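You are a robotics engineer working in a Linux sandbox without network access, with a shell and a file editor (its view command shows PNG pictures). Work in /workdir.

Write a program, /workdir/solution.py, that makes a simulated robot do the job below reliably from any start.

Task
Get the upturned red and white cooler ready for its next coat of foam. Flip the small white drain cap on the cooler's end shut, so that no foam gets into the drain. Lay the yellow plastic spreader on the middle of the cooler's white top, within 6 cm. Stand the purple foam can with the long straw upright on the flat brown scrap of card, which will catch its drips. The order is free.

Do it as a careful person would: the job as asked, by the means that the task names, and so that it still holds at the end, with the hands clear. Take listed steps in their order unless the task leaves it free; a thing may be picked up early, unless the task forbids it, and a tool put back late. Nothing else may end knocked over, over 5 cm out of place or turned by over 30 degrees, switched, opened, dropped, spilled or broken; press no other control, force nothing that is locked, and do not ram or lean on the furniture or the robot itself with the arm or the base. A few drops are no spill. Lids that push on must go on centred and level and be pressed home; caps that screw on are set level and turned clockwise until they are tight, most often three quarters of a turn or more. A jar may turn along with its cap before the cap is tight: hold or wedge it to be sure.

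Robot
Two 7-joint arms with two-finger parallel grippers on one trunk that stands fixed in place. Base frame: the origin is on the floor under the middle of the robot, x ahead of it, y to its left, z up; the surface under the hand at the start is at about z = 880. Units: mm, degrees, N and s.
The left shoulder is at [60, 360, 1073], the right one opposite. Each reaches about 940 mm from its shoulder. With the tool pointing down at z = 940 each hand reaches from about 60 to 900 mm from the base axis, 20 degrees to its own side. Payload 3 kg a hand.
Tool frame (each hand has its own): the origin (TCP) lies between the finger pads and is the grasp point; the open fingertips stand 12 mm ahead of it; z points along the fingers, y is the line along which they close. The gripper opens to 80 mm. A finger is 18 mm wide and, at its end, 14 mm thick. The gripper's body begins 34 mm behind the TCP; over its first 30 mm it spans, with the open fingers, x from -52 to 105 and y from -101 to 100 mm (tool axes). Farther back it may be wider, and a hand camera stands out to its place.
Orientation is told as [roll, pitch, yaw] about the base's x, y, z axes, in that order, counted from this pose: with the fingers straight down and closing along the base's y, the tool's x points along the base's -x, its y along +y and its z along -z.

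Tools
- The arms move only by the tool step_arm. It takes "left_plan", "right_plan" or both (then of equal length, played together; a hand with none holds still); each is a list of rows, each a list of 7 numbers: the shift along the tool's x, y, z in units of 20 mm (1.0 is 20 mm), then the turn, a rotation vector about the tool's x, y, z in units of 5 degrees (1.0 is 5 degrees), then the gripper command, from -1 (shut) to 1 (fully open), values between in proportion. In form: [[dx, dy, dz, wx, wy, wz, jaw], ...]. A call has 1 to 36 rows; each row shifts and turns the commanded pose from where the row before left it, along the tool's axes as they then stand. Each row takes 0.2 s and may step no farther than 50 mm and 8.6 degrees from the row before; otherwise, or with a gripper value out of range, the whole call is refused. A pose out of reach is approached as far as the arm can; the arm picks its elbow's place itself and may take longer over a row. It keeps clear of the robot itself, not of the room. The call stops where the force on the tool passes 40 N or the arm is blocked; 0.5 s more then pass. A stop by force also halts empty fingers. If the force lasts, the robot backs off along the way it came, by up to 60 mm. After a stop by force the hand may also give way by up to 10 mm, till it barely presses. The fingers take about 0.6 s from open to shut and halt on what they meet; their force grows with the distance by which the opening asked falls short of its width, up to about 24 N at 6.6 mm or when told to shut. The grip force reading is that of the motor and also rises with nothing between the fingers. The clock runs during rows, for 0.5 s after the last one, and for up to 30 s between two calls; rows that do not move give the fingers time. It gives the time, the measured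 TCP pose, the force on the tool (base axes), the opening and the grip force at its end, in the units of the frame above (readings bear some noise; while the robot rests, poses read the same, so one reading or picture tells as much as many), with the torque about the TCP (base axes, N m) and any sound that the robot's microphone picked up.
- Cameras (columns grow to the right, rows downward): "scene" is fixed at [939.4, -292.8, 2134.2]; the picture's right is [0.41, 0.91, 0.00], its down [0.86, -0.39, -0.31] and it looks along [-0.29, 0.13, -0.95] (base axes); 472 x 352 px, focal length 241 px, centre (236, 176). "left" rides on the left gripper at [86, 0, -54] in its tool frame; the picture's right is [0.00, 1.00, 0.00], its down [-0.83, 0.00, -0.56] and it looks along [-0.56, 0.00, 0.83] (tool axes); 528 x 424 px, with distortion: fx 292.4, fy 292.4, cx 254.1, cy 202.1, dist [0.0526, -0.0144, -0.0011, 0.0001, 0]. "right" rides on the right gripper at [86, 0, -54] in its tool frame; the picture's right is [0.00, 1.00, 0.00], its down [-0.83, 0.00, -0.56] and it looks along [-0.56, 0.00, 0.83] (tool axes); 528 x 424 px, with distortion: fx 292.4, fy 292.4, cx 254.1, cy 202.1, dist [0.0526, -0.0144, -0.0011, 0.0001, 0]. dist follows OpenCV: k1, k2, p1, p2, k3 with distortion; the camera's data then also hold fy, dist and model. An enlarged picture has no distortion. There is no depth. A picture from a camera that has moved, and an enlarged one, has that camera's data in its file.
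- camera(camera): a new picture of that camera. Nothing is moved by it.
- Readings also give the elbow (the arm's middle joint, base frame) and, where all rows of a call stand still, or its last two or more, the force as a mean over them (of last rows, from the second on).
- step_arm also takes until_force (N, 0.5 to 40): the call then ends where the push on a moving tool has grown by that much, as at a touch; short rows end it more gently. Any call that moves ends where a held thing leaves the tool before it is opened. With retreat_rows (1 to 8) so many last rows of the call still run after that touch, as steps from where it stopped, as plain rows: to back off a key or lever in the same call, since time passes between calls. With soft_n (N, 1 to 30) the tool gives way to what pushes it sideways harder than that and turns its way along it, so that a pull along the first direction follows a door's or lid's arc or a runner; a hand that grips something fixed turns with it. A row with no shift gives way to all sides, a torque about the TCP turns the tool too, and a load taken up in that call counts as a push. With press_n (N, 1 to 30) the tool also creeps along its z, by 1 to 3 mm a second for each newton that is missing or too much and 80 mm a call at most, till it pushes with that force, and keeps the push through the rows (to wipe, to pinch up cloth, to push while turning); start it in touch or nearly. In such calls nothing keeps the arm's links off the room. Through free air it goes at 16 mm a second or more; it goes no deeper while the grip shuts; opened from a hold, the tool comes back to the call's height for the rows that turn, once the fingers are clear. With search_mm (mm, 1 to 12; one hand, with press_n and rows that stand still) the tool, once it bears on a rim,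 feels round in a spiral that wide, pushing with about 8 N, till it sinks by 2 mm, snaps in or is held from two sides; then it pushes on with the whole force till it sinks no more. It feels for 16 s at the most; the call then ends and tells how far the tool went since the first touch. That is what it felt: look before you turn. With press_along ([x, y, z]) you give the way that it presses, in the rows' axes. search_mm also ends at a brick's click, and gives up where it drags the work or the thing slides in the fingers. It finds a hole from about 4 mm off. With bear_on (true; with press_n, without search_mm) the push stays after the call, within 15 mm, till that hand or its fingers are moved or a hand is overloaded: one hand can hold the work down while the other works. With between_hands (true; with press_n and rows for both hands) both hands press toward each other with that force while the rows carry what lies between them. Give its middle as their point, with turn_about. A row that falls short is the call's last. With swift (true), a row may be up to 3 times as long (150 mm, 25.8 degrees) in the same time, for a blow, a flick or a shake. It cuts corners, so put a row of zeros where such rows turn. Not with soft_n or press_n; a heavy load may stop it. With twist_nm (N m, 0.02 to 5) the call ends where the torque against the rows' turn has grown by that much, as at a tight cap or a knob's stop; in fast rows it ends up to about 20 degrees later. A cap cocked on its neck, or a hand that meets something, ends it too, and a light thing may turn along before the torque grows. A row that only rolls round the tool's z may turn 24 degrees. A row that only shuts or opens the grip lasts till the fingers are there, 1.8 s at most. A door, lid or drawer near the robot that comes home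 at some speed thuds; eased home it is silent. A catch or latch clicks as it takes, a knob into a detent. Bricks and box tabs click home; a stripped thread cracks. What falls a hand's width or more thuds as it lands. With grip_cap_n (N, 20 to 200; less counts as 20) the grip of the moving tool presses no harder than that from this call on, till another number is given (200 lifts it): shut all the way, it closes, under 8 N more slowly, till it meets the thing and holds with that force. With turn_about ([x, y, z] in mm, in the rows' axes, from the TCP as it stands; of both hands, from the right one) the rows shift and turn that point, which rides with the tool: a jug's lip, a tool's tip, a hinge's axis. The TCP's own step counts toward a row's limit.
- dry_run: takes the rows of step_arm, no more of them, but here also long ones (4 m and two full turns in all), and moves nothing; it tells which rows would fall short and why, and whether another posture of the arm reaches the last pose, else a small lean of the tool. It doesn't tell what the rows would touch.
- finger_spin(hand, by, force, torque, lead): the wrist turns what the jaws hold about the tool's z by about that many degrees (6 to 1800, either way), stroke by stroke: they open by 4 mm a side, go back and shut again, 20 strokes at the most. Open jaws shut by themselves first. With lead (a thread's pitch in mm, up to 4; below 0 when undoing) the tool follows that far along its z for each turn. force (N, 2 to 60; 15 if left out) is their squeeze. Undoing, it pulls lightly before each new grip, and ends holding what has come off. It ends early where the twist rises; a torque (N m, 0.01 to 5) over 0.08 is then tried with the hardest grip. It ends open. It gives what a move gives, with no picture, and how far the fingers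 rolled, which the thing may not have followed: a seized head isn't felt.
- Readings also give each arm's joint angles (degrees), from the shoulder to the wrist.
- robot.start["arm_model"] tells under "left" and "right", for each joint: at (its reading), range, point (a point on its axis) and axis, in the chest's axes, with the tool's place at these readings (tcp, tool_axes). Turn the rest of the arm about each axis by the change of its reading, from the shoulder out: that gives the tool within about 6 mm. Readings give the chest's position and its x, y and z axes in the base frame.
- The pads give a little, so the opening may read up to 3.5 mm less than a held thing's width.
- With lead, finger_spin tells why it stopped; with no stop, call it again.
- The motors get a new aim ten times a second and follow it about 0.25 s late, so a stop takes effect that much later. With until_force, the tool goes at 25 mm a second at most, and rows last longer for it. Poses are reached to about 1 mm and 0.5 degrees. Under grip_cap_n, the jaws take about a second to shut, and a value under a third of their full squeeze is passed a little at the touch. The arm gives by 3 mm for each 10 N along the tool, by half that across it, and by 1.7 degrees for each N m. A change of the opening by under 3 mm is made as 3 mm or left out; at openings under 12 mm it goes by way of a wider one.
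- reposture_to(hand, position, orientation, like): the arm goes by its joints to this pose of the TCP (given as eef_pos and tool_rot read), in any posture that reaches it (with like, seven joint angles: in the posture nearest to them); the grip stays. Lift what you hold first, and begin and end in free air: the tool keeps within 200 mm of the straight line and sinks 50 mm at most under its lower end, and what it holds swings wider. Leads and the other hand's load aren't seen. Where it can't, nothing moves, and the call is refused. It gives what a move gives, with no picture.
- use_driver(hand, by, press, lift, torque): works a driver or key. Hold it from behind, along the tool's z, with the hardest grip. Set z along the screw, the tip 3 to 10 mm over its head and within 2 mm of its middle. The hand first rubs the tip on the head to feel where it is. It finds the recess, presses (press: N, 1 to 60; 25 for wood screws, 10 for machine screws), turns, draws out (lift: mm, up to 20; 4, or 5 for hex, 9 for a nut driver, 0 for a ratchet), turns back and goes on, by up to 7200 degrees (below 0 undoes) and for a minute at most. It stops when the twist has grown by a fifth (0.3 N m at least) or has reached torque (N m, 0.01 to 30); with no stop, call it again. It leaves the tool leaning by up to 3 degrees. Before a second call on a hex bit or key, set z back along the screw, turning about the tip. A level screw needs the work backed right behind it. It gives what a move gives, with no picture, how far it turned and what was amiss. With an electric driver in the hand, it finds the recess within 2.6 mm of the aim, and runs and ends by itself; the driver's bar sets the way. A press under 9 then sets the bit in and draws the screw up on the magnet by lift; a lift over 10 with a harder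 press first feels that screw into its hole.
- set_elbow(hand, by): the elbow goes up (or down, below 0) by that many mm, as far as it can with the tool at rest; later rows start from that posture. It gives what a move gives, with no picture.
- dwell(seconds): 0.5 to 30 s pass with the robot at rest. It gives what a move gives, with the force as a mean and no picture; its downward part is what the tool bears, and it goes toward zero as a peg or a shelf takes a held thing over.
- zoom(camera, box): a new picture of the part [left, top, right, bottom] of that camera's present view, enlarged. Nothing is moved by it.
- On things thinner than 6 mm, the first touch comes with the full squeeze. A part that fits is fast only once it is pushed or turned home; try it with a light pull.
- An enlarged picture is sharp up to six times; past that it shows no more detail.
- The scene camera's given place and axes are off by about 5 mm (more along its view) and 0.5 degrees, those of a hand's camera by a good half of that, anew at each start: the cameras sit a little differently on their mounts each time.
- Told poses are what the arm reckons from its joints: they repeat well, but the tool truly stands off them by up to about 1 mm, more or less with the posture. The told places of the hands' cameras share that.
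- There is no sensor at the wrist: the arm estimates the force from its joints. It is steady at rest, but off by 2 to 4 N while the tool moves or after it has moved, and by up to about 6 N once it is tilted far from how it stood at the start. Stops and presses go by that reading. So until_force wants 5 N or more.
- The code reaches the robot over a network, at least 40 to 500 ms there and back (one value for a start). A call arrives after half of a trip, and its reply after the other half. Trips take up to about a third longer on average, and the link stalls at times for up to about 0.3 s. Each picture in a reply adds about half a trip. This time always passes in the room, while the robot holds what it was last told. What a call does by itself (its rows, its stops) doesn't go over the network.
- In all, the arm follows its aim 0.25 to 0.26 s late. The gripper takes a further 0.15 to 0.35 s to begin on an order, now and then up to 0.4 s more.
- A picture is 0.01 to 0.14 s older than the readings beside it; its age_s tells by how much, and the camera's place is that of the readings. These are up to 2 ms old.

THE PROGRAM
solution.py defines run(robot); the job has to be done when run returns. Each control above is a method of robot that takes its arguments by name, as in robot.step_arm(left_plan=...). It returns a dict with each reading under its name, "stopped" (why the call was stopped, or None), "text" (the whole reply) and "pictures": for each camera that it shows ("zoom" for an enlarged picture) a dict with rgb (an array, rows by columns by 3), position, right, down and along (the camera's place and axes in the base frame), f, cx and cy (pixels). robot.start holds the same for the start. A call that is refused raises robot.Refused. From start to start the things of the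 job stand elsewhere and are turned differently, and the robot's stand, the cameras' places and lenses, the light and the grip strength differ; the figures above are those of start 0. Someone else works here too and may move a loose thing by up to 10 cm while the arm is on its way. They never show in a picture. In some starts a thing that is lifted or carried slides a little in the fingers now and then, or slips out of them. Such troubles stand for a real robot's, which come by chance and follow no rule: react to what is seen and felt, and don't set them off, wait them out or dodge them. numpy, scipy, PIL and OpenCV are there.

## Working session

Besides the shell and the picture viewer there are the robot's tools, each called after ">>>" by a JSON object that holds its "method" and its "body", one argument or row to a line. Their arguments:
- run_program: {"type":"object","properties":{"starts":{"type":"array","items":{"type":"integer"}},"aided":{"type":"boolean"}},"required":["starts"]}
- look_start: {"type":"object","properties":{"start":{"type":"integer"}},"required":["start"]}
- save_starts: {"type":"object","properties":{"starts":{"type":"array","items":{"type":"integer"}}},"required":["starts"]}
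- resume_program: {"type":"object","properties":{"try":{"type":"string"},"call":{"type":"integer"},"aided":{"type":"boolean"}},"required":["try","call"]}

Start 0 reads:
t: 0.0
left_eef_pos: [309.7, 128.8, 1477.1]
left_tool_rot: [-0.1, 0.0, -0.1]
left_ft_force: [0.0, 0.0, 0.0]
left_moment: [0.0, 0.0, 0.0]
left_width: 80.0
left_finger_force: 0.0
left_joint angles: [30.4, -18.1, 7.9, 73.4, 3.0, 124.4, 39.5]
left_elbow: [37.0, 360.0, 1398.9]
right_eef_pos: [463.9, -144.3, 1354.2]
right_tool_rot: [0.1, -0.1, -0.1]
right_ft_force: [0.0, 0.0, 0.0]
right_moment: [0.0, 0.0, 0.0]
right_width: 80.0
right_finger_force: 0.1
right_joint angles: [14.7, -12.9, 11.0, 90.4, 2.5, 102.2, 26.0]
right_elbow: [64.0, -343.1, 1399.1]
chest position: [0.1, 0.0, 1073.0]
chest axes: [[1.0, 0.0, 0.0], [0.0, 1.0, 0.0], [0.0, 0.0, 1.0]]
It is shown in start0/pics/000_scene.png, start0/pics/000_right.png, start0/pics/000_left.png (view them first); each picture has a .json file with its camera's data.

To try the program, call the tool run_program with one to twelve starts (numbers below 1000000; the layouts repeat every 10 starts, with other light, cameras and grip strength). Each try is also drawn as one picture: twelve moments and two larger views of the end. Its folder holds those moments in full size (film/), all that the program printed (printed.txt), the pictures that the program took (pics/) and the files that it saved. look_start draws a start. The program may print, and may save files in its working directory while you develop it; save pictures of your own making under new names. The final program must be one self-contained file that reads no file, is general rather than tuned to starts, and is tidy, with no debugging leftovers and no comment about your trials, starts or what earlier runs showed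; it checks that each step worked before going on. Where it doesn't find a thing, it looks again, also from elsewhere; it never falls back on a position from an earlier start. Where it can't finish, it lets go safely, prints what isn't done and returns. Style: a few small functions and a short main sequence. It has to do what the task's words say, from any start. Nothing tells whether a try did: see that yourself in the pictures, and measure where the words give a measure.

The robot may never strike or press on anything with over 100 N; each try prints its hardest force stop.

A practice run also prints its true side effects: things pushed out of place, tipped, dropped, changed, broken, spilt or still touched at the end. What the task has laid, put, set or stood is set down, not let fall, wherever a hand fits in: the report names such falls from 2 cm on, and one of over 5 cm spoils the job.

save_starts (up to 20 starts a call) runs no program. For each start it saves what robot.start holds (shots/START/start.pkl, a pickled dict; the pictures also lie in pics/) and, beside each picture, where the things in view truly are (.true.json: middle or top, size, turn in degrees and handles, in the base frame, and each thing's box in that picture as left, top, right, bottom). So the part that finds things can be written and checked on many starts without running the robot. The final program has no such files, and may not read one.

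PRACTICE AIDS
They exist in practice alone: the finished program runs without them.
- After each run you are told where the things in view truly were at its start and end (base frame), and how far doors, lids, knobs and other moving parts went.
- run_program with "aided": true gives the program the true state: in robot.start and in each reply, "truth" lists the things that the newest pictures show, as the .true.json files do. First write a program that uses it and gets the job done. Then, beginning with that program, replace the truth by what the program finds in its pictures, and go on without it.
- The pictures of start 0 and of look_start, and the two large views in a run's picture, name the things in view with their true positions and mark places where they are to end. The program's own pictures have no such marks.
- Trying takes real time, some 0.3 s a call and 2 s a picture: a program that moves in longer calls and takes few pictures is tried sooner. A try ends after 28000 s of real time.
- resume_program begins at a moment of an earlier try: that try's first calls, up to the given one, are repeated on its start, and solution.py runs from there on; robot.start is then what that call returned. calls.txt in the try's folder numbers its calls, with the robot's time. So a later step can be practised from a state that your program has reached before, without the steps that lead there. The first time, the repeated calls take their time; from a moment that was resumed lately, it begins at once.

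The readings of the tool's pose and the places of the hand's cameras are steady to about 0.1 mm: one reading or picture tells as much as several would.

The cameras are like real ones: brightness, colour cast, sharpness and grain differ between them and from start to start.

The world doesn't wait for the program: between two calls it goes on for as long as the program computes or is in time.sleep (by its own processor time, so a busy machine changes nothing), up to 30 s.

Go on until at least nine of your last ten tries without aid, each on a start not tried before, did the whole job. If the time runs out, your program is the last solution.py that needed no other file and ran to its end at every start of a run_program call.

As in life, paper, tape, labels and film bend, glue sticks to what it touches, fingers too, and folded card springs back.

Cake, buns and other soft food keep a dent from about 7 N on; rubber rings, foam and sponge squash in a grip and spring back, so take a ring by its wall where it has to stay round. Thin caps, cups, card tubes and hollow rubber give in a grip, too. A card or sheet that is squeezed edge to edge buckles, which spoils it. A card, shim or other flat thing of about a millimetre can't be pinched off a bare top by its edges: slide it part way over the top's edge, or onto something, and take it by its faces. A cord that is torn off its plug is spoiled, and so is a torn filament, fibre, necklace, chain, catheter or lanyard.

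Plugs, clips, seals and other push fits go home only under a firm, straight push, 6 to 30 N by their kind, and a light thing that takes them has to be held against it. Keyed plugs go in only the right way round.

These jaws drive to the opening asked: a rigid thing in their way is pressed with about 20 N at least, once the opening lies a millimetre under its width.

```bash
cd /workdir; ls -laR . | head -50; cat start0/pics/*.json; nproc; free -g; python3 -c "import cv2, scipy, numpy, sys; print(cv2.__version__, scipy.__version__, numpy.__version__, sys.version)"; pip list 2>/dev/null
```

```text
.:
total 16
drwxr-xr-x  4 agent agent 4096 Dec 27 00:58 .
drwxr-xr-x 22 root  root  4096 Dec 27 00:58 ..
drwxr-xr-x  2 agent agent 4096 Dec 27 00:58 pics
drwxr-xr-x  3 agent agent 4096 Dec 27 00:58 start0

./pics:
total 8
drwxr-xr-x 2 agent agent 4096 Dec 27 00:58 .
drwxr-xr-x 4 agent agent 4096 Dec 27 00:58 ..

./start0:
total 12
drwxr-xr-x 3 agent agent 4096 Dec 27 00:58 .
drwxr-xr-x 4 agent agent 4096 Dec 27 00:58 ..
drwxr-xr-x 2 agent agent 4096 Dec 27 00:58 pics

./start0/pics:
total 880
drwxr-xr-x 2 agent agent   4096 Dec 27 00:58 .
drwxr-xr-x 3 agent agent   4096 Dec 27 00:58 ..
-rw-r--r-- 1 agent agent    274 Jan  1  1970 000_left.json
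-rw-r--r-- 1 agent agent 349716 Jan  1  1970 000_left.png
-rw-r--r-- 1 agent agent    270 Jan  1  1970 000_right.json
-rw-r--r-- 1 agent agent 268289 Jan  1  1970 000_right.png
-rw-r--r-- 1 agent agent    193 Jan  1  1970 000_scene.json
-rw-r--r-- 1 agent agent 256062 Jan  1  1970 000_scene.png
{"position": [223.9, 129.1, 1531.4], "right": [0.0003, 1.0, -0.0003], "down": [0.8265, -0.0001, 0.5631], "along": [0.5631, -0.0004, -0.8265], "f": 292.4, "cx": 254.1, "cy": 202.1, "fy": 292.4, "dist": [0.0526, -0.0144, -0.0011, 0.0001, 0], "model": "radial", "age_s": 0.046}{"position": [377.2, -144.2, 1408.1], "right": [0.001, 1.0, 0.0018], "down": [0.826, -0.0018, 0.5637], "along": [0.5637, 0.0009, -0.826], "f": 292.4, "cx": 254.1, "cy": 202.1, "fy": 292.4, "dist": [0.0526, -0.0144, -0.0011, 0.0001, 0], "model": "radial", "age_s": 0.047}{"position": [939.4, -292.8, 2134.2], "right": [0.4146, 0.91, 0.0], "down": [0.864, -0.3936, -0.3141], "along": [-0.2858, 0.1302, -0.9494], "f": 241.2, "cx": 236.0, "cy": 176.0, "age_s": 0.068}2
               total        used        free      shared  buff/cache   available
Mem:               3           0           3           0           0           3
Swap:              0           0           0
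4.12.0 1.16.1 2.3.5 3.13.15 (main, Aug  5 2026, 12:25:43) [GCC 15.3.0]
```

View /workdir/start0/pics/000_scene.png

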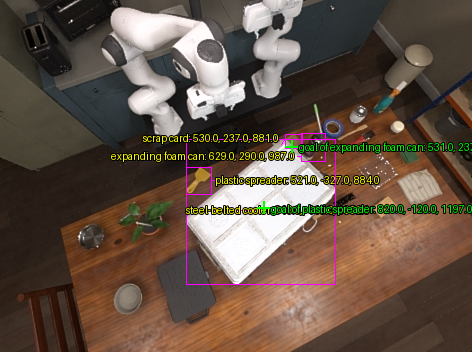

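View /workdir/start0/pics/000_right.png

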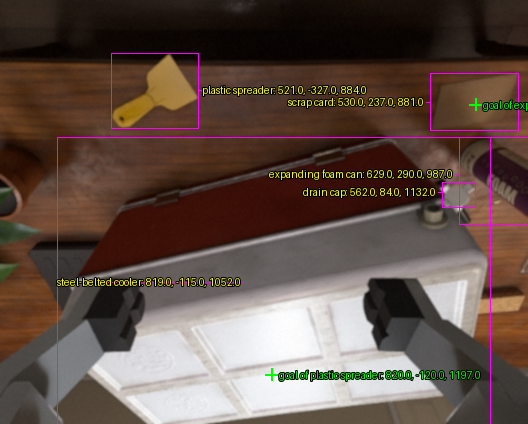

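View /workdir/start0/pics/000_left.png

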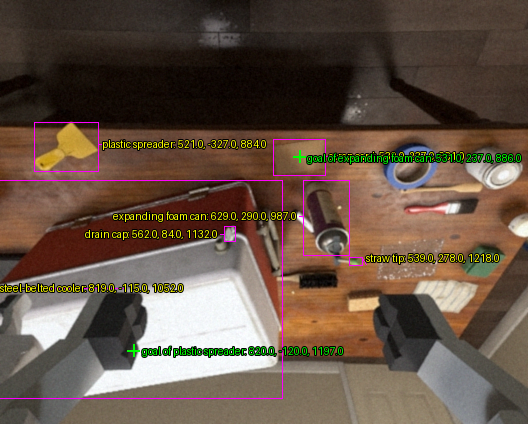

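>>> {"method": "save_starts", "body": {
  "starts": [0,1,2,3,4,5,6,7,8,9,10,11,12,13,14,15,16,17,18,19]
}}

```text
shots/0: start.pkl, pics/000_scene.true.json, pics/000_right.true.json, pics/000_left.true.json
shots/1: start.pkl, pics/000_scene.true.json, pics/000_right.true.json, pics/000_left.true.json
shots/2: start.pkl, pics/000_scene.true.json, pics/000_right.true.json, pics/000_left.true.json
shots/3: start.pkl, pics/000_scene.true.json, pics/000_right.true.json, pics/000_left.true.json
shots/4: start.pkl, pics/000_scene.true.json, pics/000_right.true.json, pics/000_left.true.json
shots/5: start.pkl, pics/000_scene.true.json, pics/000_right.true.json, pics/000_left.true.json
shots/6: start.pkl, pics/000_scene.true.json, pics/000_right.true.json, pics/000_left.true.json
shots/7: start.pkl, pics/000_scene.true.json, pics/000_right.true.json, pics/000_left.true.json
shots/8: start.pkl, pics/000_scene.true.json, pics/000_right.true.json, pics/000_left.true.json
shots/9: start.pkl, pics/000_scene.true.json, pics/000_right.true.json, pics/000_left.true.json
shots/10: start.pkl, pics/000_scene.true.json, pics/000_right.true.json, pics/000_left.true.json
shots/11: start.pkl, pics/000_scene.true.json, pics/000_right.true.json, pics/000_left.true.json
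shots/12: start.pkl, pics/000_scene.true.json, pics/000_right.true.json, pics/000_left.true.json
shots/13: start.pkl, pics/000_scene.true.json, pics/000_right.true.json, pics/000_left.true.json
shots/14: start.pkl, pics/000_scene.true.json, pics/000_right.true.json, pics/000_left.true.json
shots/15: start.pkl, pics/000_scene.true.json, pics/000_right.true.json, pics/000_left.true.json
shots/16: start.pkl, pics/000_scene.true.json, pics/000_right.true.json, pics/000_left.true.json
shots/17: start.pkl, pics/000_scene.true.json, pics/000_right.true.json, pics/000_left.true.json
shots/18: start.pkl, pics/000_scene.true.json, pics/000_right.true.json, pics/000_left.true.json
shots/19: start.pkl, pics/000_scene.true.json, pics/000_right.true.json, pics/000_left.true.json
```

```bash
cd /workdir; ls -R shots/0; for f in shots/0/pics/*.true.json; do echo $f; cat $f; echo; done; python3 -c "
import pickle
d=pickle.load(open('shots/0/start.pkl','rb'))
for k,v in d.items():
    if k=='pictures':
        for c,p in v.items():
            print(c,{a:(b if a!='rgb' else b.shape) for a,b in p.items()})
    else: print(k,repr(v))
"
```

```text
shots/0:
pics
start.pkl

shots/0/pics:
000_left.json
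000_left.png
000_left.true.json
000_right.json
000_right.png
000_right.true.json
000_scene.json
000_scene.png
000_scene.true.json
shots/0/pics/000_left.true.json
{"time_s": 0.0, "things": [{"name": "drain cap", "centre": [562.0, 84.0, 1132.0], "handles": [[549.0, 91.0, 1134.0]], "moves": "turns", "axis": [-0.23, -0.07, -0.97], "pivot": [573.0, 77.0, 1130.0], "now": 132.0, "shut_open": [0.0, 140.0], "box": [224, 226, 235, 241]}, {"name": "plastic spreader", "centre": [521.0, -327.0, 884.0], "size": [153.0, 78.0, 8.0], "yaw": 120.0, "tilt": 0, "foot_top_z": [880.0, 888.0], "box": [34, 122, 98, 171]}, {"name": "steel-belted cooler", "centre": [819.0, -115.0, 1052.0], "size": [611.0, 363.0, 284.0], "yaw": 106.0, "tilt": 180, "foot_top_z": [911.0, 1194.0], "box": [-29, 180, 282, 398]}, {"name": "expanding foam can", "centre": [629.0, 290.0, 987.0], "size": [66.0, 66.0, 214.0], "yaw": 8.0, "tilt": 0, "foot_top_z": [880.0, 1093.0], "box": [303, 180, 349, 255]}, {"name": "scrap card", "centre": [530.0, 237.0, 881.0], "size": [120.0, 80.0, 3.0], "yaw": -81.0, "tilt": 0, "foot_top_z": [880.0, 883.0], "box": [273, 139, 325, 175]}, {"name": "straw tip", "centre": [539.0, 278.0, 1218.0], "handles": [[540.0, 278.0, 1217.0]], "moves": "slides", "axis": [-0.69, -0.09, 0.72], "now": 0.0, "shut_open": [0.0, 8.0], "box": [349, 257, 362, 265]}]}
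shots/0/pics/000_right.true.json
{"time_s": 0.0, "things": [{"name": "drain cap", "centre": [562.0, 84.0, 1132.0], "handles": [[549.0, 91.0, 1134.0]], "moves": "turns", "axis": [-0.23, -0.07, -0.97], "pivot": [573.0, 77.0, 1130.0], "now": 132.0, "shut_open": [0.0, 140.0], "box": [442, 182, 475, 207]}, {"name": "plastic spreader", "centre": [521.0, -327.0, 884.0], "size": [153.0, 78.0, 8.0], "yaw": 120.0, "tilt": 0, "foot_top_z": [880.0, 888.0], "box": [111, 53, 198, 128]}, {"name": "steel-belted cooler", "centre": [819.0, -115.0, 1052.0], "size": [611.0, 363.0, 284.0], "yaw": 106.0, "tilt": 180, "foot_top_z": [911.0, 1194.0], "box": [57, 137, 490, 430]}, {"name": "expanding foam can", "centre": [629.0, 290.0, 987.0], "size": [66.0, 66.0, 214.0], "yaw": 8.0, "tilt": 0, "foot_top_z": [880.0, 1093.0], "box": [459, 137, 537, 224]}, {"name": "scrap card", "centre": [530.0, 237.0, 881.0], "size": [120.0, 80.0, 3.0], "yaw": -81.0, "tilt": 0, "foot_top_z": [880.0, 883.0], "box": [430, 73, 518, 130]}, {"name": "straw tip", "centre": [539.0, 278.0, 1218.0], "handles": [[540.0, 278.0, 1217.0]], "moves": "slides", "axis": [-0.69, -0.09, 0.72], "now": 0.0, "shut_open": [0.0, 8.0]}]}
shots/0/pics/000_scene.true.json
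{"time_s": 0.0, "things": [{"name": "drain cap", "centre": [562.0, 84.0, 1132.0], "handles": [[549.0, 91.0, 1134.0]], "moves": "turns", "axis": [-0.23, -0.07, -0.97], "pivot": [573.0, 77.0, 1130.0], "now": 132.0, "shut_open": [0.0, 140.0]}, {"name": "plastic spreader", "centre": [521.0, -327.0, 884.0], "size": [153.0, 78.0, 8.0], "yaw": 120.0, "tilt": 0, "foot_top_z": [880.0, 888.0], "box": [186, 167, 211, 194]}, {"name": "steel-belted cooler", "centre": [819.0, -115.0, 1052.0], "size": [611.0, 363.0, 284.0], "yaw": 106.0, "tilt": 180, "foot_top_z": [911.0, 1194.0], "box": [186, 139, 335, 284]}, {"name": "expanding foam can", "centre": [629.0, 290.0, 987.0], "size": [66.0, 66.0, 214.0], "yaw": 8.0, "tilt": 0, "foot_top_z": [880.0, 1093.0], "box": [301, 133, 325, 161]}, {"name": "scrap card", "centre": [530.0, 237.0, 881.0], "size": [120.0, 80.0, 3.0], "yaw": -81.0, "tilt": 0, "foot_top_z": [880.0, 883.0], "box": [285, 134, 302, 148]}, {"name": "straw tip", "centre": [539.0, 278.0, 1218.0], "handles": [[540.0, 278.0, 1217.0]], "moves": "slides", "axis": [-0.69, -0.09, 0.72], "now": 0.0, "shut_open": [0.0, 8.0]}]}
stopped None
text 't: 0.0\nleft_eef_pos: [309.7, 128.8, 1477.1]\nleft_tool_rot: [-0.1, 0.0, -0.1]\nleft_ft_force: [0.0, 0.0, 0.0]\nleft_moment: [0.0, 0.0, 0.0]\nleft_width: 80.0\nleft_finger_force: 0.0\nleft_joint angles: [30.4, -18.1, 7.9, 73.4, 3.0, 124.4, 39.5]\nleft_elbow: [37.0, 360.0, 1398.9]\nright_eef_pos: [463.9, -144.3, 1354.2]\nright_tool_rot: [0.1, -0.1, -0.1]\nright_ft_force: [0.0, 0.0, 0.0]\nright_moment: [0.0, 0.0, 0.0]\nright_width: 80.0\nright_finger_force: 0.1\nright_joint angles: [14.7, -12.9, 11.0, 90.4, 2.5, 102.2, 26.0]\nright_elbow: [64.0, -343.1, 1399.1]\nchest position: [0.1, 0.0, 1073.0]\nchest axes: [[1.0, 0.0, 0.0], [0.0, 1.0, 0.0], [0.0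, 0.0, 1.0]]'
t 0.0
left_eef_pos [309.7, 128.8, 1477.1]
left_tool_rot [-0.1, 0.0, -0.1]
left_ft_force [0.0, 0.0, 0.0]
left_moment [0.0, 0.0, 0.0]
left_width 80.0
left_finger_force 0.0
left_joint angles [30.4, -18.1, 7.9, 73.4, 3.0, 124.4, 39.5]
left_elbow [37.0, 360.0, 1398.9]
right_eef_pos [463.9, -144.3, 1354.2]
right_tool_rot [0.1, -0.1, -0.1]
right_ft_force [0.0, 0.0, 0.0]
right_moment [0.0, 0.0, 0.0]
right_width 80.0
right_finger_force 0.1
right_joint angles [14.7, -12.9, 11.0, 90.4, 2.5, 102.2, 26.0]
right_elbow [64.0, -343.1, 1399.1]
chest position [0.1, 0.0, 1073.0]
chest axes [[1.0, 0.0, 0.0], [0.0, 1.0, 0.0], [0.0, 0.0, 1.0]]
scene {'position': array([ 939.4, -292.8, 2134.2]), 'right': array([0.4146, 0.91  , 0.    ]), 'down': array([ 0.864 , -0.3936, -0.3141]), 'along': array([-0.2858,  0.1302, -0.9494]), 'f': 241.2, 'cx': 236.0, 'cy': 176.0, 'age_s': 0.068, 'rgb': (352, 472, 3)}
right {'position': array([ 377.2, -144.2, 1408.1]), 'right': array([0.001 , 1.    , 0.0018]), 'down': array([ 0.826 , -0.0018,  0.5637]), 'along': array([ 0.5637,  0.0009, -0.826 ]), 'f': 292.4, 'cx': 254.1, 'cy': 202.1, 'fy': 292.4, 'dist': array([ 0.0526, -0.0144, -0.0011,  0.0001,  0.    ]), 'model': 'radial', 'age_s': 0.047, 'rgb': (424, 528, 3)}
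left {'position': array([ 223.9,  129.1, 1531.4]), 'right': array([ 3.e-04,  1.e+00, -3.e-04]), 'down': array([ 8.265e-01, -1.000e-04,  5.631e-01]), 'along': array([ 5.631e-01, -4.000e-04, -8.265e-01]), 'f': 292.4, 'cx': 254.1, 'cy': 202.1, 'fy': 292.4, 'dist': array([ 0.0526, -0.0144, -0.0011,  0.0001,  0.    ]), 'model': 'radial', 'age_s': 0.046, 'rgb': (424, 528, 3)}
arm_model {'left': {'at': [30.36, -18.05, 7.92, 73.36, 3.02, 124.43, 39.54], 'range': [[-164.0, 164.0], [-99.0, 99.0], [-164.0, 164.0], [6.0, 174.0], [-164.0, 164.0], [-33.0, 179.0], [-209.0, 119.0]], 'point': [[60.0, 360.0, 0.0], [60.0, 360.0, 0.0], [-24.5, 409.5, 300.4], [36.8, 360.4, 325.8], [242.0, 185.2, 611.1], [242.0, 185.2, 611.1], [309.9, 128.9, 504.2]], 'axis': [[0.0, 0.0, -1.0], [0.5055, 0.8628, 0.0], [0.2674, -0.1566, -0.9508], [0.6137, 0.7884, 0.0427], [-0.6352, 0.5252, -0.5663], [0.6376, 0.7704, -0.0007], [-0.0004, 0.0012, 1.0]], 'slides': [False, False, False, False, False, False, False], 'tcp': [309.9, 128.8, 404.2], 'tool_axes': [[-1.0, 0.0011, -0.0004], [0.0011, 1.0, -0.0012], [0.0004, -0.0012, -1.0]]}, 'right': {'at': [14.7, -12.87, 10.96, 90.38, 2.5, 102.16, 26.03], 'range': [[-164.0, 164.0], [-99.0, 99.0], [-164.0, 164.0], [6.0, 174.0], [-164.0, 164.0], [-33.0, 179.0], [-209.0, 119.0]], 'point': [[60.0, -360.0, 0.0], [60.0, -360.0, 0.0], [-8.1, -377.9, 308.1], [64.3, -342.6, 326.1], [384.5, -183.0, 488.1], [384.5, -183.0, 488.1], [463.8, -144.4, 381.3]], 'axis': [[0.0, 0.0, 1.0], [-0.2538, 0.9673, 0.0], [-0.2154, -0.0565, 0.9749], [-0.4285, 0.9025, -0.0424], [0.8789, 0.4272, 0.2122], [-0.4373, 0.8993, 0.0003], [0.0014, 0.001, -1.0]], 'slides': [False, False, False, False, False, False, False], 'tcp': [463.9, -144.3, 281.3], 'tool_axes': [[-1.0, 0.0018, -0.0014], [0.0018, 1.0, 0.001],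 [0.0014, 0.001, -1.0]]}}
```

```bash
cd /workdir; cat > summ.py <<'E'
import json,pickle,sys,glob,os
import numpy as np
starts=[int(a) for a in sys.argv[1:]]
for s in starts:
    d=pickle.load(open(f'shots/{s}/start.pkl','rb'))
    T={}
    for c in ['scene','left','right']:
        for t in json.load(open(f'shots/{s}/pics/000_{c}.true.json'))['things']:
            T.setdefault(t['name'],t).setdefault('seen',[]).append(c[0] if 'box' in t else '-')
    print('==',s,'L',d['left_eef_pos'],d['left_tool_rot'],'R',d['right_eef_pos'],d['right_tool_rot'],'chest',d['chest position'],'scene',d['pictures']['scene']['position'],d['pictures']['scene']['f'],d['pictures']['left']['f'])
    for n,t in T.items():
        print('   ',n,{k:v for k,v in t.items() if k not in('name','box','moves','shut_open')})
E
python3 summ.py 0 1 2 3 4 5 6 7 8 9 10 11
```

```text
== 0 L [309.7, 128.8, 1477.1] [-0.1, 0.0, -0.1] R [463.9, -144.3, 1354.2] [0.1, -0.1, -0.1] chest [0.1, 0.0, 1073.0] scene [ 939.4 -292.8 2134.2] 241.2 292.4
    drain cap {'centre': [562.0, 84.0, 1132.0], 'handles': [[549.0, 91.0, 1134.0]], 'axis': [-0.23, -0.07, -0.97], 'pivot': [573.0, 77.0, 1130.0], 'now': 132.0, 'seen': ['-', 'l', 'r']}
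    plastic spreader {'centre': [521.0, -327.0, 884.0], 'size': [153.0, 78.0, 8.0], 'yaw': 120.0, 'tilt': 0, 'foot_top_z': [880.0, 888.0], 'seen': ['s', 'l', 'r']}
    steel-belted cooler {'centre': [819.0, -115.0, 1052.0], 'size': [611.0, 363.0, 284.0], 'yaw': 106.0, 'tilt': 180, 'foot_top_z': [911.0, 1194.0], 'seen': ['s', 'l', 'r']}
    expanding foam can {'centre': [629.0, 290.0, 987.0], 'size': [66.0, 66.0, 214.0], 'yaw': 8.0, 'tilt': 0, 'foot_top_z': [880.0, 1093.0], 'seen': ['s', 'l', 'r']}
    scrap card {'centre': [530.0, 237.0, 881.0], 'size': [120.0, 80.0, 3.0], 'yaw': -81.0, 'tilt': 0, 'foot_top_z': [880.0, 883.0], 'seen': ['s', 'l', 'r']}
    straw tip {'centre': [539.0, 278.0, 1218.0], 'handles': [[540.0, 278.0, 1217.0]], 'axis': [-0.69, -0.09, 0.72], 'now': 0.0, 'seen': ['-', 'l', '-']}
== 1 L [359.8, 197.2, 1454.8] [0.0, -0.1, 0.0] R [461.4, -148.5, 1395.7] [0.0, 0.0, 0.0] chest [0.1, -0.1, 1073.1] scene [ 863.3 -163.8 2163.2] 264.2 292.4
    drain cap {'centre': [462.0, 84.0, 1132.0], 'handles': [[449.0, 91.0, 1134.0]], 'axis': [-0.23, -0.07, -0.97], 'pivot': [473.0, 77.0, 1130.0], 'now': 132.0, 'seen': ['-', 'l', 'r']}
    plastic spreader {'centre': [431.0, -86.0, 884.0], 'size': [153.0, 78.0, 8.0], 'yaw': 96.0, 'tilt': 0, 'foot_top_z': [880.0, 888.0], 'seen': ['s', 'l', 'r']}
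    steel-belted cooler {'centre': [719.0, -115.0, 1052.0], 'size': [611.0, 363.0, 284.0], 'yaw': 106.0, 'tilt': 180, 'foot_top_z': [911.0, 1194.0], 'seen': ['s', 'l', 'r']}
    expanding foam can {'centre': [415.0, 300.0, 987.0], 'size': [66.0, 66.0, 214.0], 'yaw': -91.0, 'tilt': 0, 'foot_top_z': [880.0, 1093.0], 'seen': ['s', 'l', 'r']}
    scrap card {'centre': [516.0, 319.0, 881.0], 'size': [120.0, 80.0, 3.0], 'yaw': 89.0, 'tilt': 0, 'foot_top_z': [880.0, 883.0], 'seen': ['s', 'l', 'r']}
    straw tip {'centre': [417.0, 390.0, 1218.0], 'handles': [[417.0, 390.0, 1217.0]], 'axis': [0.02, 0.69, 0.72], 'now': 0.0, 'seen': ['-', 'l', '-']}
    foam trigger {'centre': [415.0, 318.0, 1133.0], 'handles': [[416.0, 322.0, 1107.0]], 'axis': [0.0, 0.0, -1.0], 'now': -0.0, 'seen': ['s', 'l', '-']}
== 2 L [303.8, 143.8, 1467.1] [0.0, 0.1, 0.0] R [320.2, -102.1, 1443.1] [0.0, 0.0, 0.0] chest [-0.1, -0.1, 1073.2] scene [ 664.4  305.8 2146.5] 361.6 292.4
    drain cap {'centre': [612.0, 35.0, 1132.0], 'handles': [[599.0, 42.0, 1134.0]], 'axis': [-0.23, -0.07, -0.97], 'pivot': [623.0, 27.0, 1130.0], 'now': 132.0, 'seen': ['s', 'l', 'r']}
    plastic spreader {'centre': [610.0, -262.0, 884.0], 'size': [153.0, 78.0, 8.0], 'yaw': 158.0, 'tilt': 0, 'foot_top_z': [880.0, 888.0], 'seen': ['s', 'l', 'r']}
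    steel-belted cooler {'centre': [869.0, -164.0, 1052.0], 'size': [611.0, 363.0, 284.0], 'yaw': 106.0, 'tilt': 180, 'foot_top_z': [911.0, 1194.0], 'seen': ['s', 'l', 'r']}
    expanding foam can {'centre': [576.0, 295.0, 987.0], 'size': [66.0, 66.0, 214.0], 'yaw': 160.0, 'tilt': 0, 'foot_top_z': [880.0, 1093.0], 'seen': ['s', 'l', 'r']}
    scrap card {'centre': [609.0, 161.0, 881.0], 'size': [120.0, 80.0, 3.0], 'yaw': -81.0, 'tilt': 0, 'foot_top_z': [880.0, 883.0], 'seen': ['s', 'l', 'r']}
== 3 L [350.0, 335.2, 1473.0] [0.0, 0.0, -0.1] R [330.7, -59.9, 1433.8] [-0.1, 0.1, 0.0] chest [-0.2, -0.2, 1073.0] scene [ 623.3  -12.9 2178.2] 300.4 292.4
    drain cap {'centre': [512.0, 234.0, 1132.0], 'handles': [[499.0, 241.0, 1134.0]], 'axis': [-0.23, -0.07, -0.97], 'pivot': [523.0, 227.0, 1130.0], 'now': 132.0, 'seen': ['s', 'l', 'r']}
    plastic spreader {'centre': [474.0, -145.0, 884.0], 'size': [153.0, 78.0, 8.0], 'yaw': -46.0, 'tilt': 0, 'foot_top_z': [880.0, 888.0], 'seen': ['s', 'l', 'r']}
    steel-belted cooler {'centre': [769.0, 35.0, 1052.0], 'size': [611.0, 363.0, 284.0], 'yaw': 106.0, 'tilt': 180, 'foot_top_z': [911.0, 1194.0], 'seen': ['s', 'l', 'r']}
    expanding foam can {'centre': [451.0, 404.0, 987.0], 'size': [66.0, 66.0, 214.0], 'yaw': 73.0, 'tilt': 0, 'foot_top_z': [880.0, 1093.0], 'seen': ['s', 'l', 'r']}
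    scrap card {'centre': [491.0, 221.0, 881.0], 'size': [120.0, 80.0, 3.0], 'yaw': -67.0, 'tilt': 0, 'foot_top_z': [880.0, 883.0], 'seen': ['s', 'l', 'r']}
    straw tip {'centre': [425.0, 317.0, 1218.0], 'handles': [[425.0, 318.0, 1217.0]], 'axis': [-0.2, -0.66, 0.72], 'now': 0.0, 'seen': ['-', 'l', '-']}
    foam trigger {'centre': [446.0, 387.0, 1133.0], 'handles': [[445.0, 383.0, 1107.0]], 'axis': [0.0, 0.0, -1.0], 'now': -0.0, 'seen': ['s', 'l', '-']}
== 4 L [310.4, 128.1, 1469.5] [0.0, 0.0, 0.0] R [467.7, -127.7, 1380.8] [-0.1, 0.0, 0.1] chest [-0.1, -0.1, 1072.8] scene [ 760.8  140.3 2193.1] 341.5 292.4
    drain cap {'centre': [512.0, 34.0, 1132.0], 'handles': [[499.0, 41.0, 1134.0]], 'axis': [-0.23, -0.07, -0.97], 'pivot': [523.0, 27.0, 1130.0], 'now': 132.0, 'seen': ['-', 'l', 'r']}
    plastic spreader {'centre': [481.0, -207.0, 884.0], 'size': [153.0, 78.0, 8.0], 'yaw': -92.0, 'tilt': 0, 'foot_top_z': [880.0, 888.0], 'seen': ['s', 'l', 'r']}
    steel-belted cooler {'centre': [769.0, -165.0, 1052.0], 'size': [611.0, 363.0, 284.0], 'yaw': 106.0, 'tilt': 180, 'foot_top_z': [911.0, 1194.0], 'seen': ['s', 'l', 'r']}
    expanding foam can {'centre': [523.0, 316.0, 987.0], 'size': [66.0, 66.0, 214.0], 'yaw': -34.0, 'tilt': 0, 'foot_top_z': [880.0, 1093.0], 'seen': ['s', 'l', 'r']}
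    scrap card {'centre': [544.0, 155.0, 881.0], 'size': [120.0, 80.0, 3.0], 'yaw': 172.0, 'tilt': 0, 'foot_top_z': [880.0, 883.0], 'seen': ['s', 'l', 'r']}
    straw tip {'centre': [448.0, 366.0, 1218.0], 'handles': [[448.0, 366.0, 1217.0]], 'axis': [-0.58, 0.39, 0.72], 'now': 0.0, 'seen': ['s', 'l', '-']}
    foam trigger {'centre': [508.0, 326.0, 1133.0], 'handles': [[505.0, 328.0, 1107.0]], 'axis': [0.0, 0.0, -1.0], 'now': -0.0, 'seen': ['s', 'l', '-']}
== 5 L [402.6, 270.4, 1441.9] [0.0, 0.1, 0.0] R [396.4, -106.6, 1410.0] [-0.1, 0.0, 0.0] chest [-0.1, -0.0, 1072.8] scene [ 588.9   -7.2 2207.6] 352.4 292.4
    drain cap {'centre': [362.0, 84.0, 1132.0], 'handles': [[349.0, 91.0, 1134.0]], 'axis': [-0.23, -0.07, -0.97], 'pivot': [373.0, 77.0, 1130.0], 'now': 132.0, 'seen': ['s', 'l', 'r']}
    plastic spreader {'centre': [342.0, -131.0, 884.0], 'size': [153.0, 78.0, 8.0], 'yaw': -53.0, 'tilt': 0, 'foot_top_z': [880.0, 888.0], 'seen': ['s', 'l', 'r']}
    steel-belted cooler {'centre': [619.0, -115.0, 1052.0], 'size': [611.0, 363.0, 284.0], 'yaw': 106.0, 'tilt': 180, 'foot_top_z': [911.0, 1194.0], 'seen': ['s', 'l', 'r']}
    expanding foam can {'centre': [384.0, 352.0, 987.0], 'size': [66.0, 66.0, 214.0], 'yaw': 157.0, 'tilt': 0, 'foot_top_z': [880.0, 1093.0], 'seen': ['s', 'l', 'r']}
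    scrap card {'centre': [383.0, 233.0, 881.0], 'size': [120.0, 80.0, 3.0], 'yaw': 150.0, 'tilt': 0, 'foot_top_z': [880.0, 883.0], 'seen': ['s', 'l', 'r']}
    straw tip {'centre': [467.0, 317.0, 1218.0], 'handles': [[467.0, 317.0, 1217.0]], 'axis': [0.64, -0.27, 0.72], 'now': 0.0, 'seen': ['s', 'l', '-']}
    foam trigger {'centre': [401.0, 345.0, 1133.0], 'handles': [[404.0, 343.0, 1107.0]], 'axis': [0.0, 0.0, -1.0], 'now': -0.0, 'seen': ['s', 'l', '-']}
== 6 L [407.6, 262.6, 1436.8] [0.0, 0.0, -0.1] R [407.2, -51.2, 1354.4] [0.0, 0.0, 0.0] chest [-0.1, 0.1, 1072.9] scene [ 914.8   38.4 2131.5] 396.5 292.4
    drain cap {'centre': [412.0, 134.0, 1132.0], 'handles': [[399.0, 141.0, 1134.0]], 'axis': [-0.23, -0.07, -0.97], 'pivot': [423.0, 127.0, 1130.0], 'now': 132.0, 'seen': ['s', 'l', 'r']}
    plastic spreader {'centre': [378.0, -237.0, 884.0], 'size': [153.0, 78.0, 8.0], 'yaw': -37.0, 'tilt': 0, 'foot_top_z': [880.0, 888.0], 'seen': ['s', 'l', 'r']}
    steel-belted cooler {'centre': [669.0, -65.0, 1052.0], 'size': [611.0, 363.0, 284.0], 'yaw': 106.0, 'tilt': 180, 'foot_top_z': [911.0, 1194.0], 'seen': ['s', 'l', 'r']}
    expanding foam can {'centre': [388.0, 377.0, 987.0], 'size': [66.0, 66.0, 214.0], 'yaw': -113.0, 'tilt': 0, 'foot_top_z': [880.0, 1093.0], 'seen': ['s', 'l', 'r']}
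    scrap card {'centre': [384.0, 217.0, 881.0], 'size': [120.0, 80.0, 3.0], 'yaw': 110.0, 'tilt': 0, 'foot_top_z': [880.0, 883.0], 'seen': ['s', 'l', 'r']}
    straw tip {'centre': [424.0, 460.0, 1218.0], 'handles': [[424.0, 460.0, 1217.0]], 'axis': [0.27, 0.64, 0.72], 'now': 0.0, 'seen': ['s', 'l', '-']}
    foam trigger {'centre': [395.0, 394.0, 1133.0], 'handles': [[397.0, 397.0, 1107.0]], 'axis': [0.0, 0.0, -1.0], 'now': -0.0, 'seen': ['s', 'l', '-']}
== 7 L [482.1, 357.2, 1402.0] [0.0, 0.0, 0.1] R [478.1, -80.8, 1354.1] [0.0, 0.0, 0.1] chest [-0.1, -0.0, 1073.0] scene [ 814.6 -215.2 2155.4] 281.4 292.4
    drain cap {'centre': [462.0, 185.0, 1132.0], 'handles': [[449.0, 191.0, 1134.0]], 'axis': [-0.23, -0.07, -0.97], 'pivot': [473.0, 177.0, 1130.0], 'now': 132.0, 'seen': ['-', 'l', '-']}
    plastic spreader {'centre': [421.0, -152.0, 884.0], 'size': [153.0, 78.0, 8.0], 'yaw': 68.0, 'tilt': 0, 'foot_top_z': [880.0, 888.0], 'seen': ['s', 'l', 'r']}
    steel-belted cooler {'centre': [719.0, -14.0, 1052.0], 'size': [611.0, 363.0, 284.0], 'yaw': 106.0, 'tilt': 180, 'foot_top_z': [911.0, 1194.0], 'seen': ['s', 'l', 'r']}
    expanding foam can {'centre': [447.0, 487.0, 987.0], 'size': [66.0, 66.0, 214.0], 'yaw': 174.0, 'tilt': 0, 'foot_top_z': [880.0, 1093.0], 'seen': ['s', 'l', '-']}
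    scrap card {'centre': [413.0, 277.0, 881.0], 'size': [120.0, 80.0, 3.0], 'yaw': -1.0, 'tilt': 0, 'foot_top_z': [880.0, 883.0], 'seen': ['s', 'l', 'r']}
    straw tip {'centre': [537.0, 478.0, 1218.0], 'handles': [[536.0, 478.0, 1217.0]], 'axis': [0.69, -0.07, 0.72], 'now': 0.0, 'seen': ['-', 'l', '-']}
    foam trigger {'centre': [465.0, 485.0, 1133.0], 'handles': [[469.0, 485.0, 1107.0]], 'axis': [0.0, 0.0, -1.0], 'now': -0.0, 'seen': ['s', 'l', '-']}
== 8 L [514.5, 256.4, 1386.6] [0.0, 0.0, 0.1] R [367.7, -182.5, 1440.6] [0.0, -0.1, -0.1] chest [-0.3, 0.1, 1072.9] scene [ 908.4 -188.9 2170.9] 273.4 292.4
    drain cap {'centre': [512.0, 34.0, 1132.0], 'handles': [[499.0, 41.0, 1134.0]], 'axis': [-0.23, -0.07, -0.97], 'pivot': [523.0, 27.0, 1130.0], 'now': 132.0, 'seen': ['-', 'l', 'r']}
    plastic spreader {'centre': [483.0, -311.0, 884.0], 'size': [153.0, 78.0, 8.0], 'yaw': 173.0, 'tilt': 0, 'foot_top_z': [880.0, 888.0], 'seen': ['s', '-', 'r']}
    steel-belted cooler {'centre': [769.0, -165.0, 1052.0], 'size': [611.0, 363.0, 284.0], 'yaw': 106.0, 'tilt': 180, 'foot_top_z': [911.0, 1194.0], 'seen': ['s', 'l', 'r']}
    expanding foam can {'centre': [456.0, 194.0, 987.0], 'size': [66.0, 66.0, 214.0], 'yaw': -174.0, 'tilt': 0, 'foot_top_z': [880.0, 1093.0], 'seen': ['s', 'l', 'r']}
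    scrap card {'centre': [538.0, 295.0, 881.0], 'size': [120.0, 80.0, 3.0], 'yaw': -175.0, 'tilt': 0, 'foot_top_z': [880.0, 883.0], 'seen': ['s', 'l', 'r']}
    straw tip {'centre': [546.0, 203.0, 1218.0], 'handles': [[546.0, 203.0, 1217.0]], 'axis': [0.69, 0.07, 0.72], 'now': 0.0, 'seen': ['-', 'l', '-']}
    foam trigger {'centre': [474.0, 196.0, 1133.0], 'handles': [[478.0, 196.0, 1107.0]], 'axis': [0.0, 0.0, -1.0], 'now': -0.0, 'seen': ['s', 'l', 'r']}
== 9 L [418.7, 302.3, 1413.9] [0.0, 0.0, 0.0] R [410.8, -6.7, 1354.5] [0.1, 0.0, 0.0] chest [-0.1, -0.1, 1072.9] scene [ 808.9  407.4 2143.7] 388.4 292.4
    drain cap {'centre': [462.0, 185.0, 1132.0], 'handles': [[449.0, 191.0, 1134.0]], 'axis': [-0.23, -0.07, -0.97], 'pivot': [473.0, 177.0, 1130.0], 'now': 132.0, 'seen': ['-', 'l', 'r']}
    plastic spreader {'centre': [409.0, -159.0, 884.0], 'size': [153.0, 78.0, 8.0], 'yaw': -107.0, 'tilt': 0, 'foot_top_z': [880.0, 888.0], 'seen': ['s', 'l', 'r']}
    steel-belted cooler {'centre': [719.0, -14.0, 1052.0], 'size': [611.0, 363.0, 284.0], 'yaw': 106.0, 'tilt': 180, 'foot_top_z': [911.0, 1194.0], 'seen': ['s', 'l', 'r']}
    expanding foam can {'centre': [492.0, 463.0, 987.0], 'size': [66.0, 66.0, 214.0], 'yaw': 145.0, 'tilt': 0, 'foot_top_z': [880.0, 1093.0], 'seen': ['s', 'l', 'r']}
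    scrap card {'centre': [434.0, 318.0, 881.0], 'size': [120.0, 80.0, 3.0], 'yaw': -40.0, 'tilt': 0, 'foot_top_z': [880.0, 883.0], 'seen': ['s', 'l', 'r']}
    straw tip {'centre': [566.0, 411.0, 1218.0], 'handles': [[565.0, 411.0, 1217.0]], 'axis': [0.57, -0.4, 0.72], 'now': 0.0, 'seen': ['s', 'l', '-']}
    foam trigger {'centre': [507.0, 453.0, 1133.0], 'handles': [[510.0, 450.0, 1107.0]], 'axis': [0.0, 0.0, -1.0], 'now': -0.0, 'seen': ['s', 'l', '-']}
== 10 L [307.4, 134.9, 1456.2] [0.0, 0.0, -0.1] R [308.0, -134.1, 1481.3] [0.0, 0.1, 0.0] chest [0.2, 0.3, 1073.2] scene [ 827.2  305.6 2113.3] 388.1 292.4
    drain cap {'centre': [562.0, 84.0, 1132.0], 'handles': [[549.0, 91.0, 1134.0]], 'axis': [-0.23, -0.07, -0.97], 'pivot': [573.0, 77.0, 1130.0], 'now': 132.0, 'seen': ['s', 'l', 'r']}
    plastic spreader {'centre': [521.0, -327.0, 884.0], 'size': [153.0, 78.0, 8.0], 'yaw': 120.0, 'tilt': 0, 'foot_top_z': [880.0, 888.0], 'seen': ['s', 'l', 'r']}
    steel-belted cooler {'centre': [819.0, -115.0, 1052.0], 'size': [611.0, 363.0, 284.0], 'yaw': 106.0, 'tilt': 180, 'foot_top_z': [911.0, 1194.0], 'seen': ['s', 'l', 'r']}
    expanding foam can {'centre': [629.0, 290.0, 987.0], 'size': [66.0, 66.0, 214.0], 'yaw': 8.0, 'tilt': 0, 'foot_top_z': [880.0, 1093.0], 'seen': ['s', 'l', 'r']}
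    scrap card {'centre': [530.0, 237.0, 881.0], 'size': [120.0, 80.0, 3.0], 'yaw': -81.0, 'tilt': 0, 'foot_top_z': [880.0, 883.0], 'seen': ['s', 'l', 'r']}
    straw tip {'centre': [539.0, 278.0, 1218.0], 'handles': [[540.0, 278.0, 1217.0]], 'axis': [-0.69, -0.09, 0.72], 'now': 0.0, 'seen': ['s', 'l', 'r']}
== 11 L [450.9, 252.3, 1413.9] [0.0, 0.0, 0.0] R [332.1, -49.6, 1444.7] [0.0, -0.1, 0.1] chest [0.1, 0.1, 1073.0] scene [ 7.4280e+02 -3.0000e-01  2.1972e+03] 377.8 292.4
    drain cap {'centre': [462.0, 84.0, 1132.0], 'handles': [[449.0, 91.0, 1134.0]], 'axis': [-0.23, -0.07, -0.97], 'pivot': [473.0, 77.0, 1130.0], 'now': 132.0, 'seen': ['s', 'l', 'r']}
    plastic spreader {'centre': [431.0, -86.0, 884.0], 'size': [153.0, 78.0, 8.0], 'yaw': 96.0, 'tilt': 0, 'foot_top_z': [880.0, 888.0], 'seen': ['s', 'l', 'r']}
    steel-belted cooler {'centre': [719.0, -115.0, 1052.0], 'size': [611.0, 363.0, 284.0], 'yaw': 106.0, 'tilt': 180, 'foot_top_z': [911.0, 1194.0], 'seen': ['s', 'l', 'r']}
    expanding foam can {'centre': [415.0, 300.0, 987.0], 'size': [66.0, 66.0, 214.0], 'yaw': -91.0, 'tilt': 0, 'foot_top_z': [880.0, 1093.0], 'seen': ['s', 'l', 'r']}
    scrap card {'centre': [516.0, 319.0, 881.0], 'size': [120.0, 80.0, 3.0], 'yaw': 89.0, 'tilt': 0, 'foot_top_z': [880.0, 883.0], 'seen': ['s', 'l', 'r']}
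    straw tip {'centre': [417.0, 390.0, 1218.0], 'handles': [[417.0, 390.0, 1217.0]], 'axis': [0.02, 0.69, 0.72], 'now': 0.0, 'seen': ['s', 'l', '-']}
    foam trigger {'centre': [415.0, 318.0, 1133.0], 'handles': [[416.0, 322.0, 1107.0]], 'axis': [0.0, 0.0, -1.0], 'now': -0.0, 'seen': ['s', 'l', 'r']}
```

```bash
cd /workdir; mkdir -p view; cat > mont.py <<'E'
import pickle,sys
import numpy as np, cv2
out=sys.argv[1]
rows=[]
for s in sys.argv[2:]:
    d=pickle.load(open(f'shots/{s}/start.pkl','rb'))
    ims=[]
    for c in ['scene','left','right']:
        im=d['pictures'][c]['rgb'][:,:,::-1].copy()
        im=cv2.resize(im,(int(im.shape[1]*424/im.shape[0]),424))
        cv2.putText(im,f'{s} {c}',(5,20),0,0.7,(0,255,255),2)
        ims.append(im)
    rows.append(np.hstack(ims))
W=max(r.shape[1] for r in rows)
cv2.imwrite(out,np.vstack([np.pad(r,((0,0),(0,W-r.shape[1]),(0,0))) for r in rows]))
E
python3 mont.py view/m0.png 0 1 2; python3 mont.py view/m1.png 3 4 5;python3 mont.py view/m2.png 6 7 8; python3 mont.py view/m3.png 9 10 11
```

```text
(no output)
```

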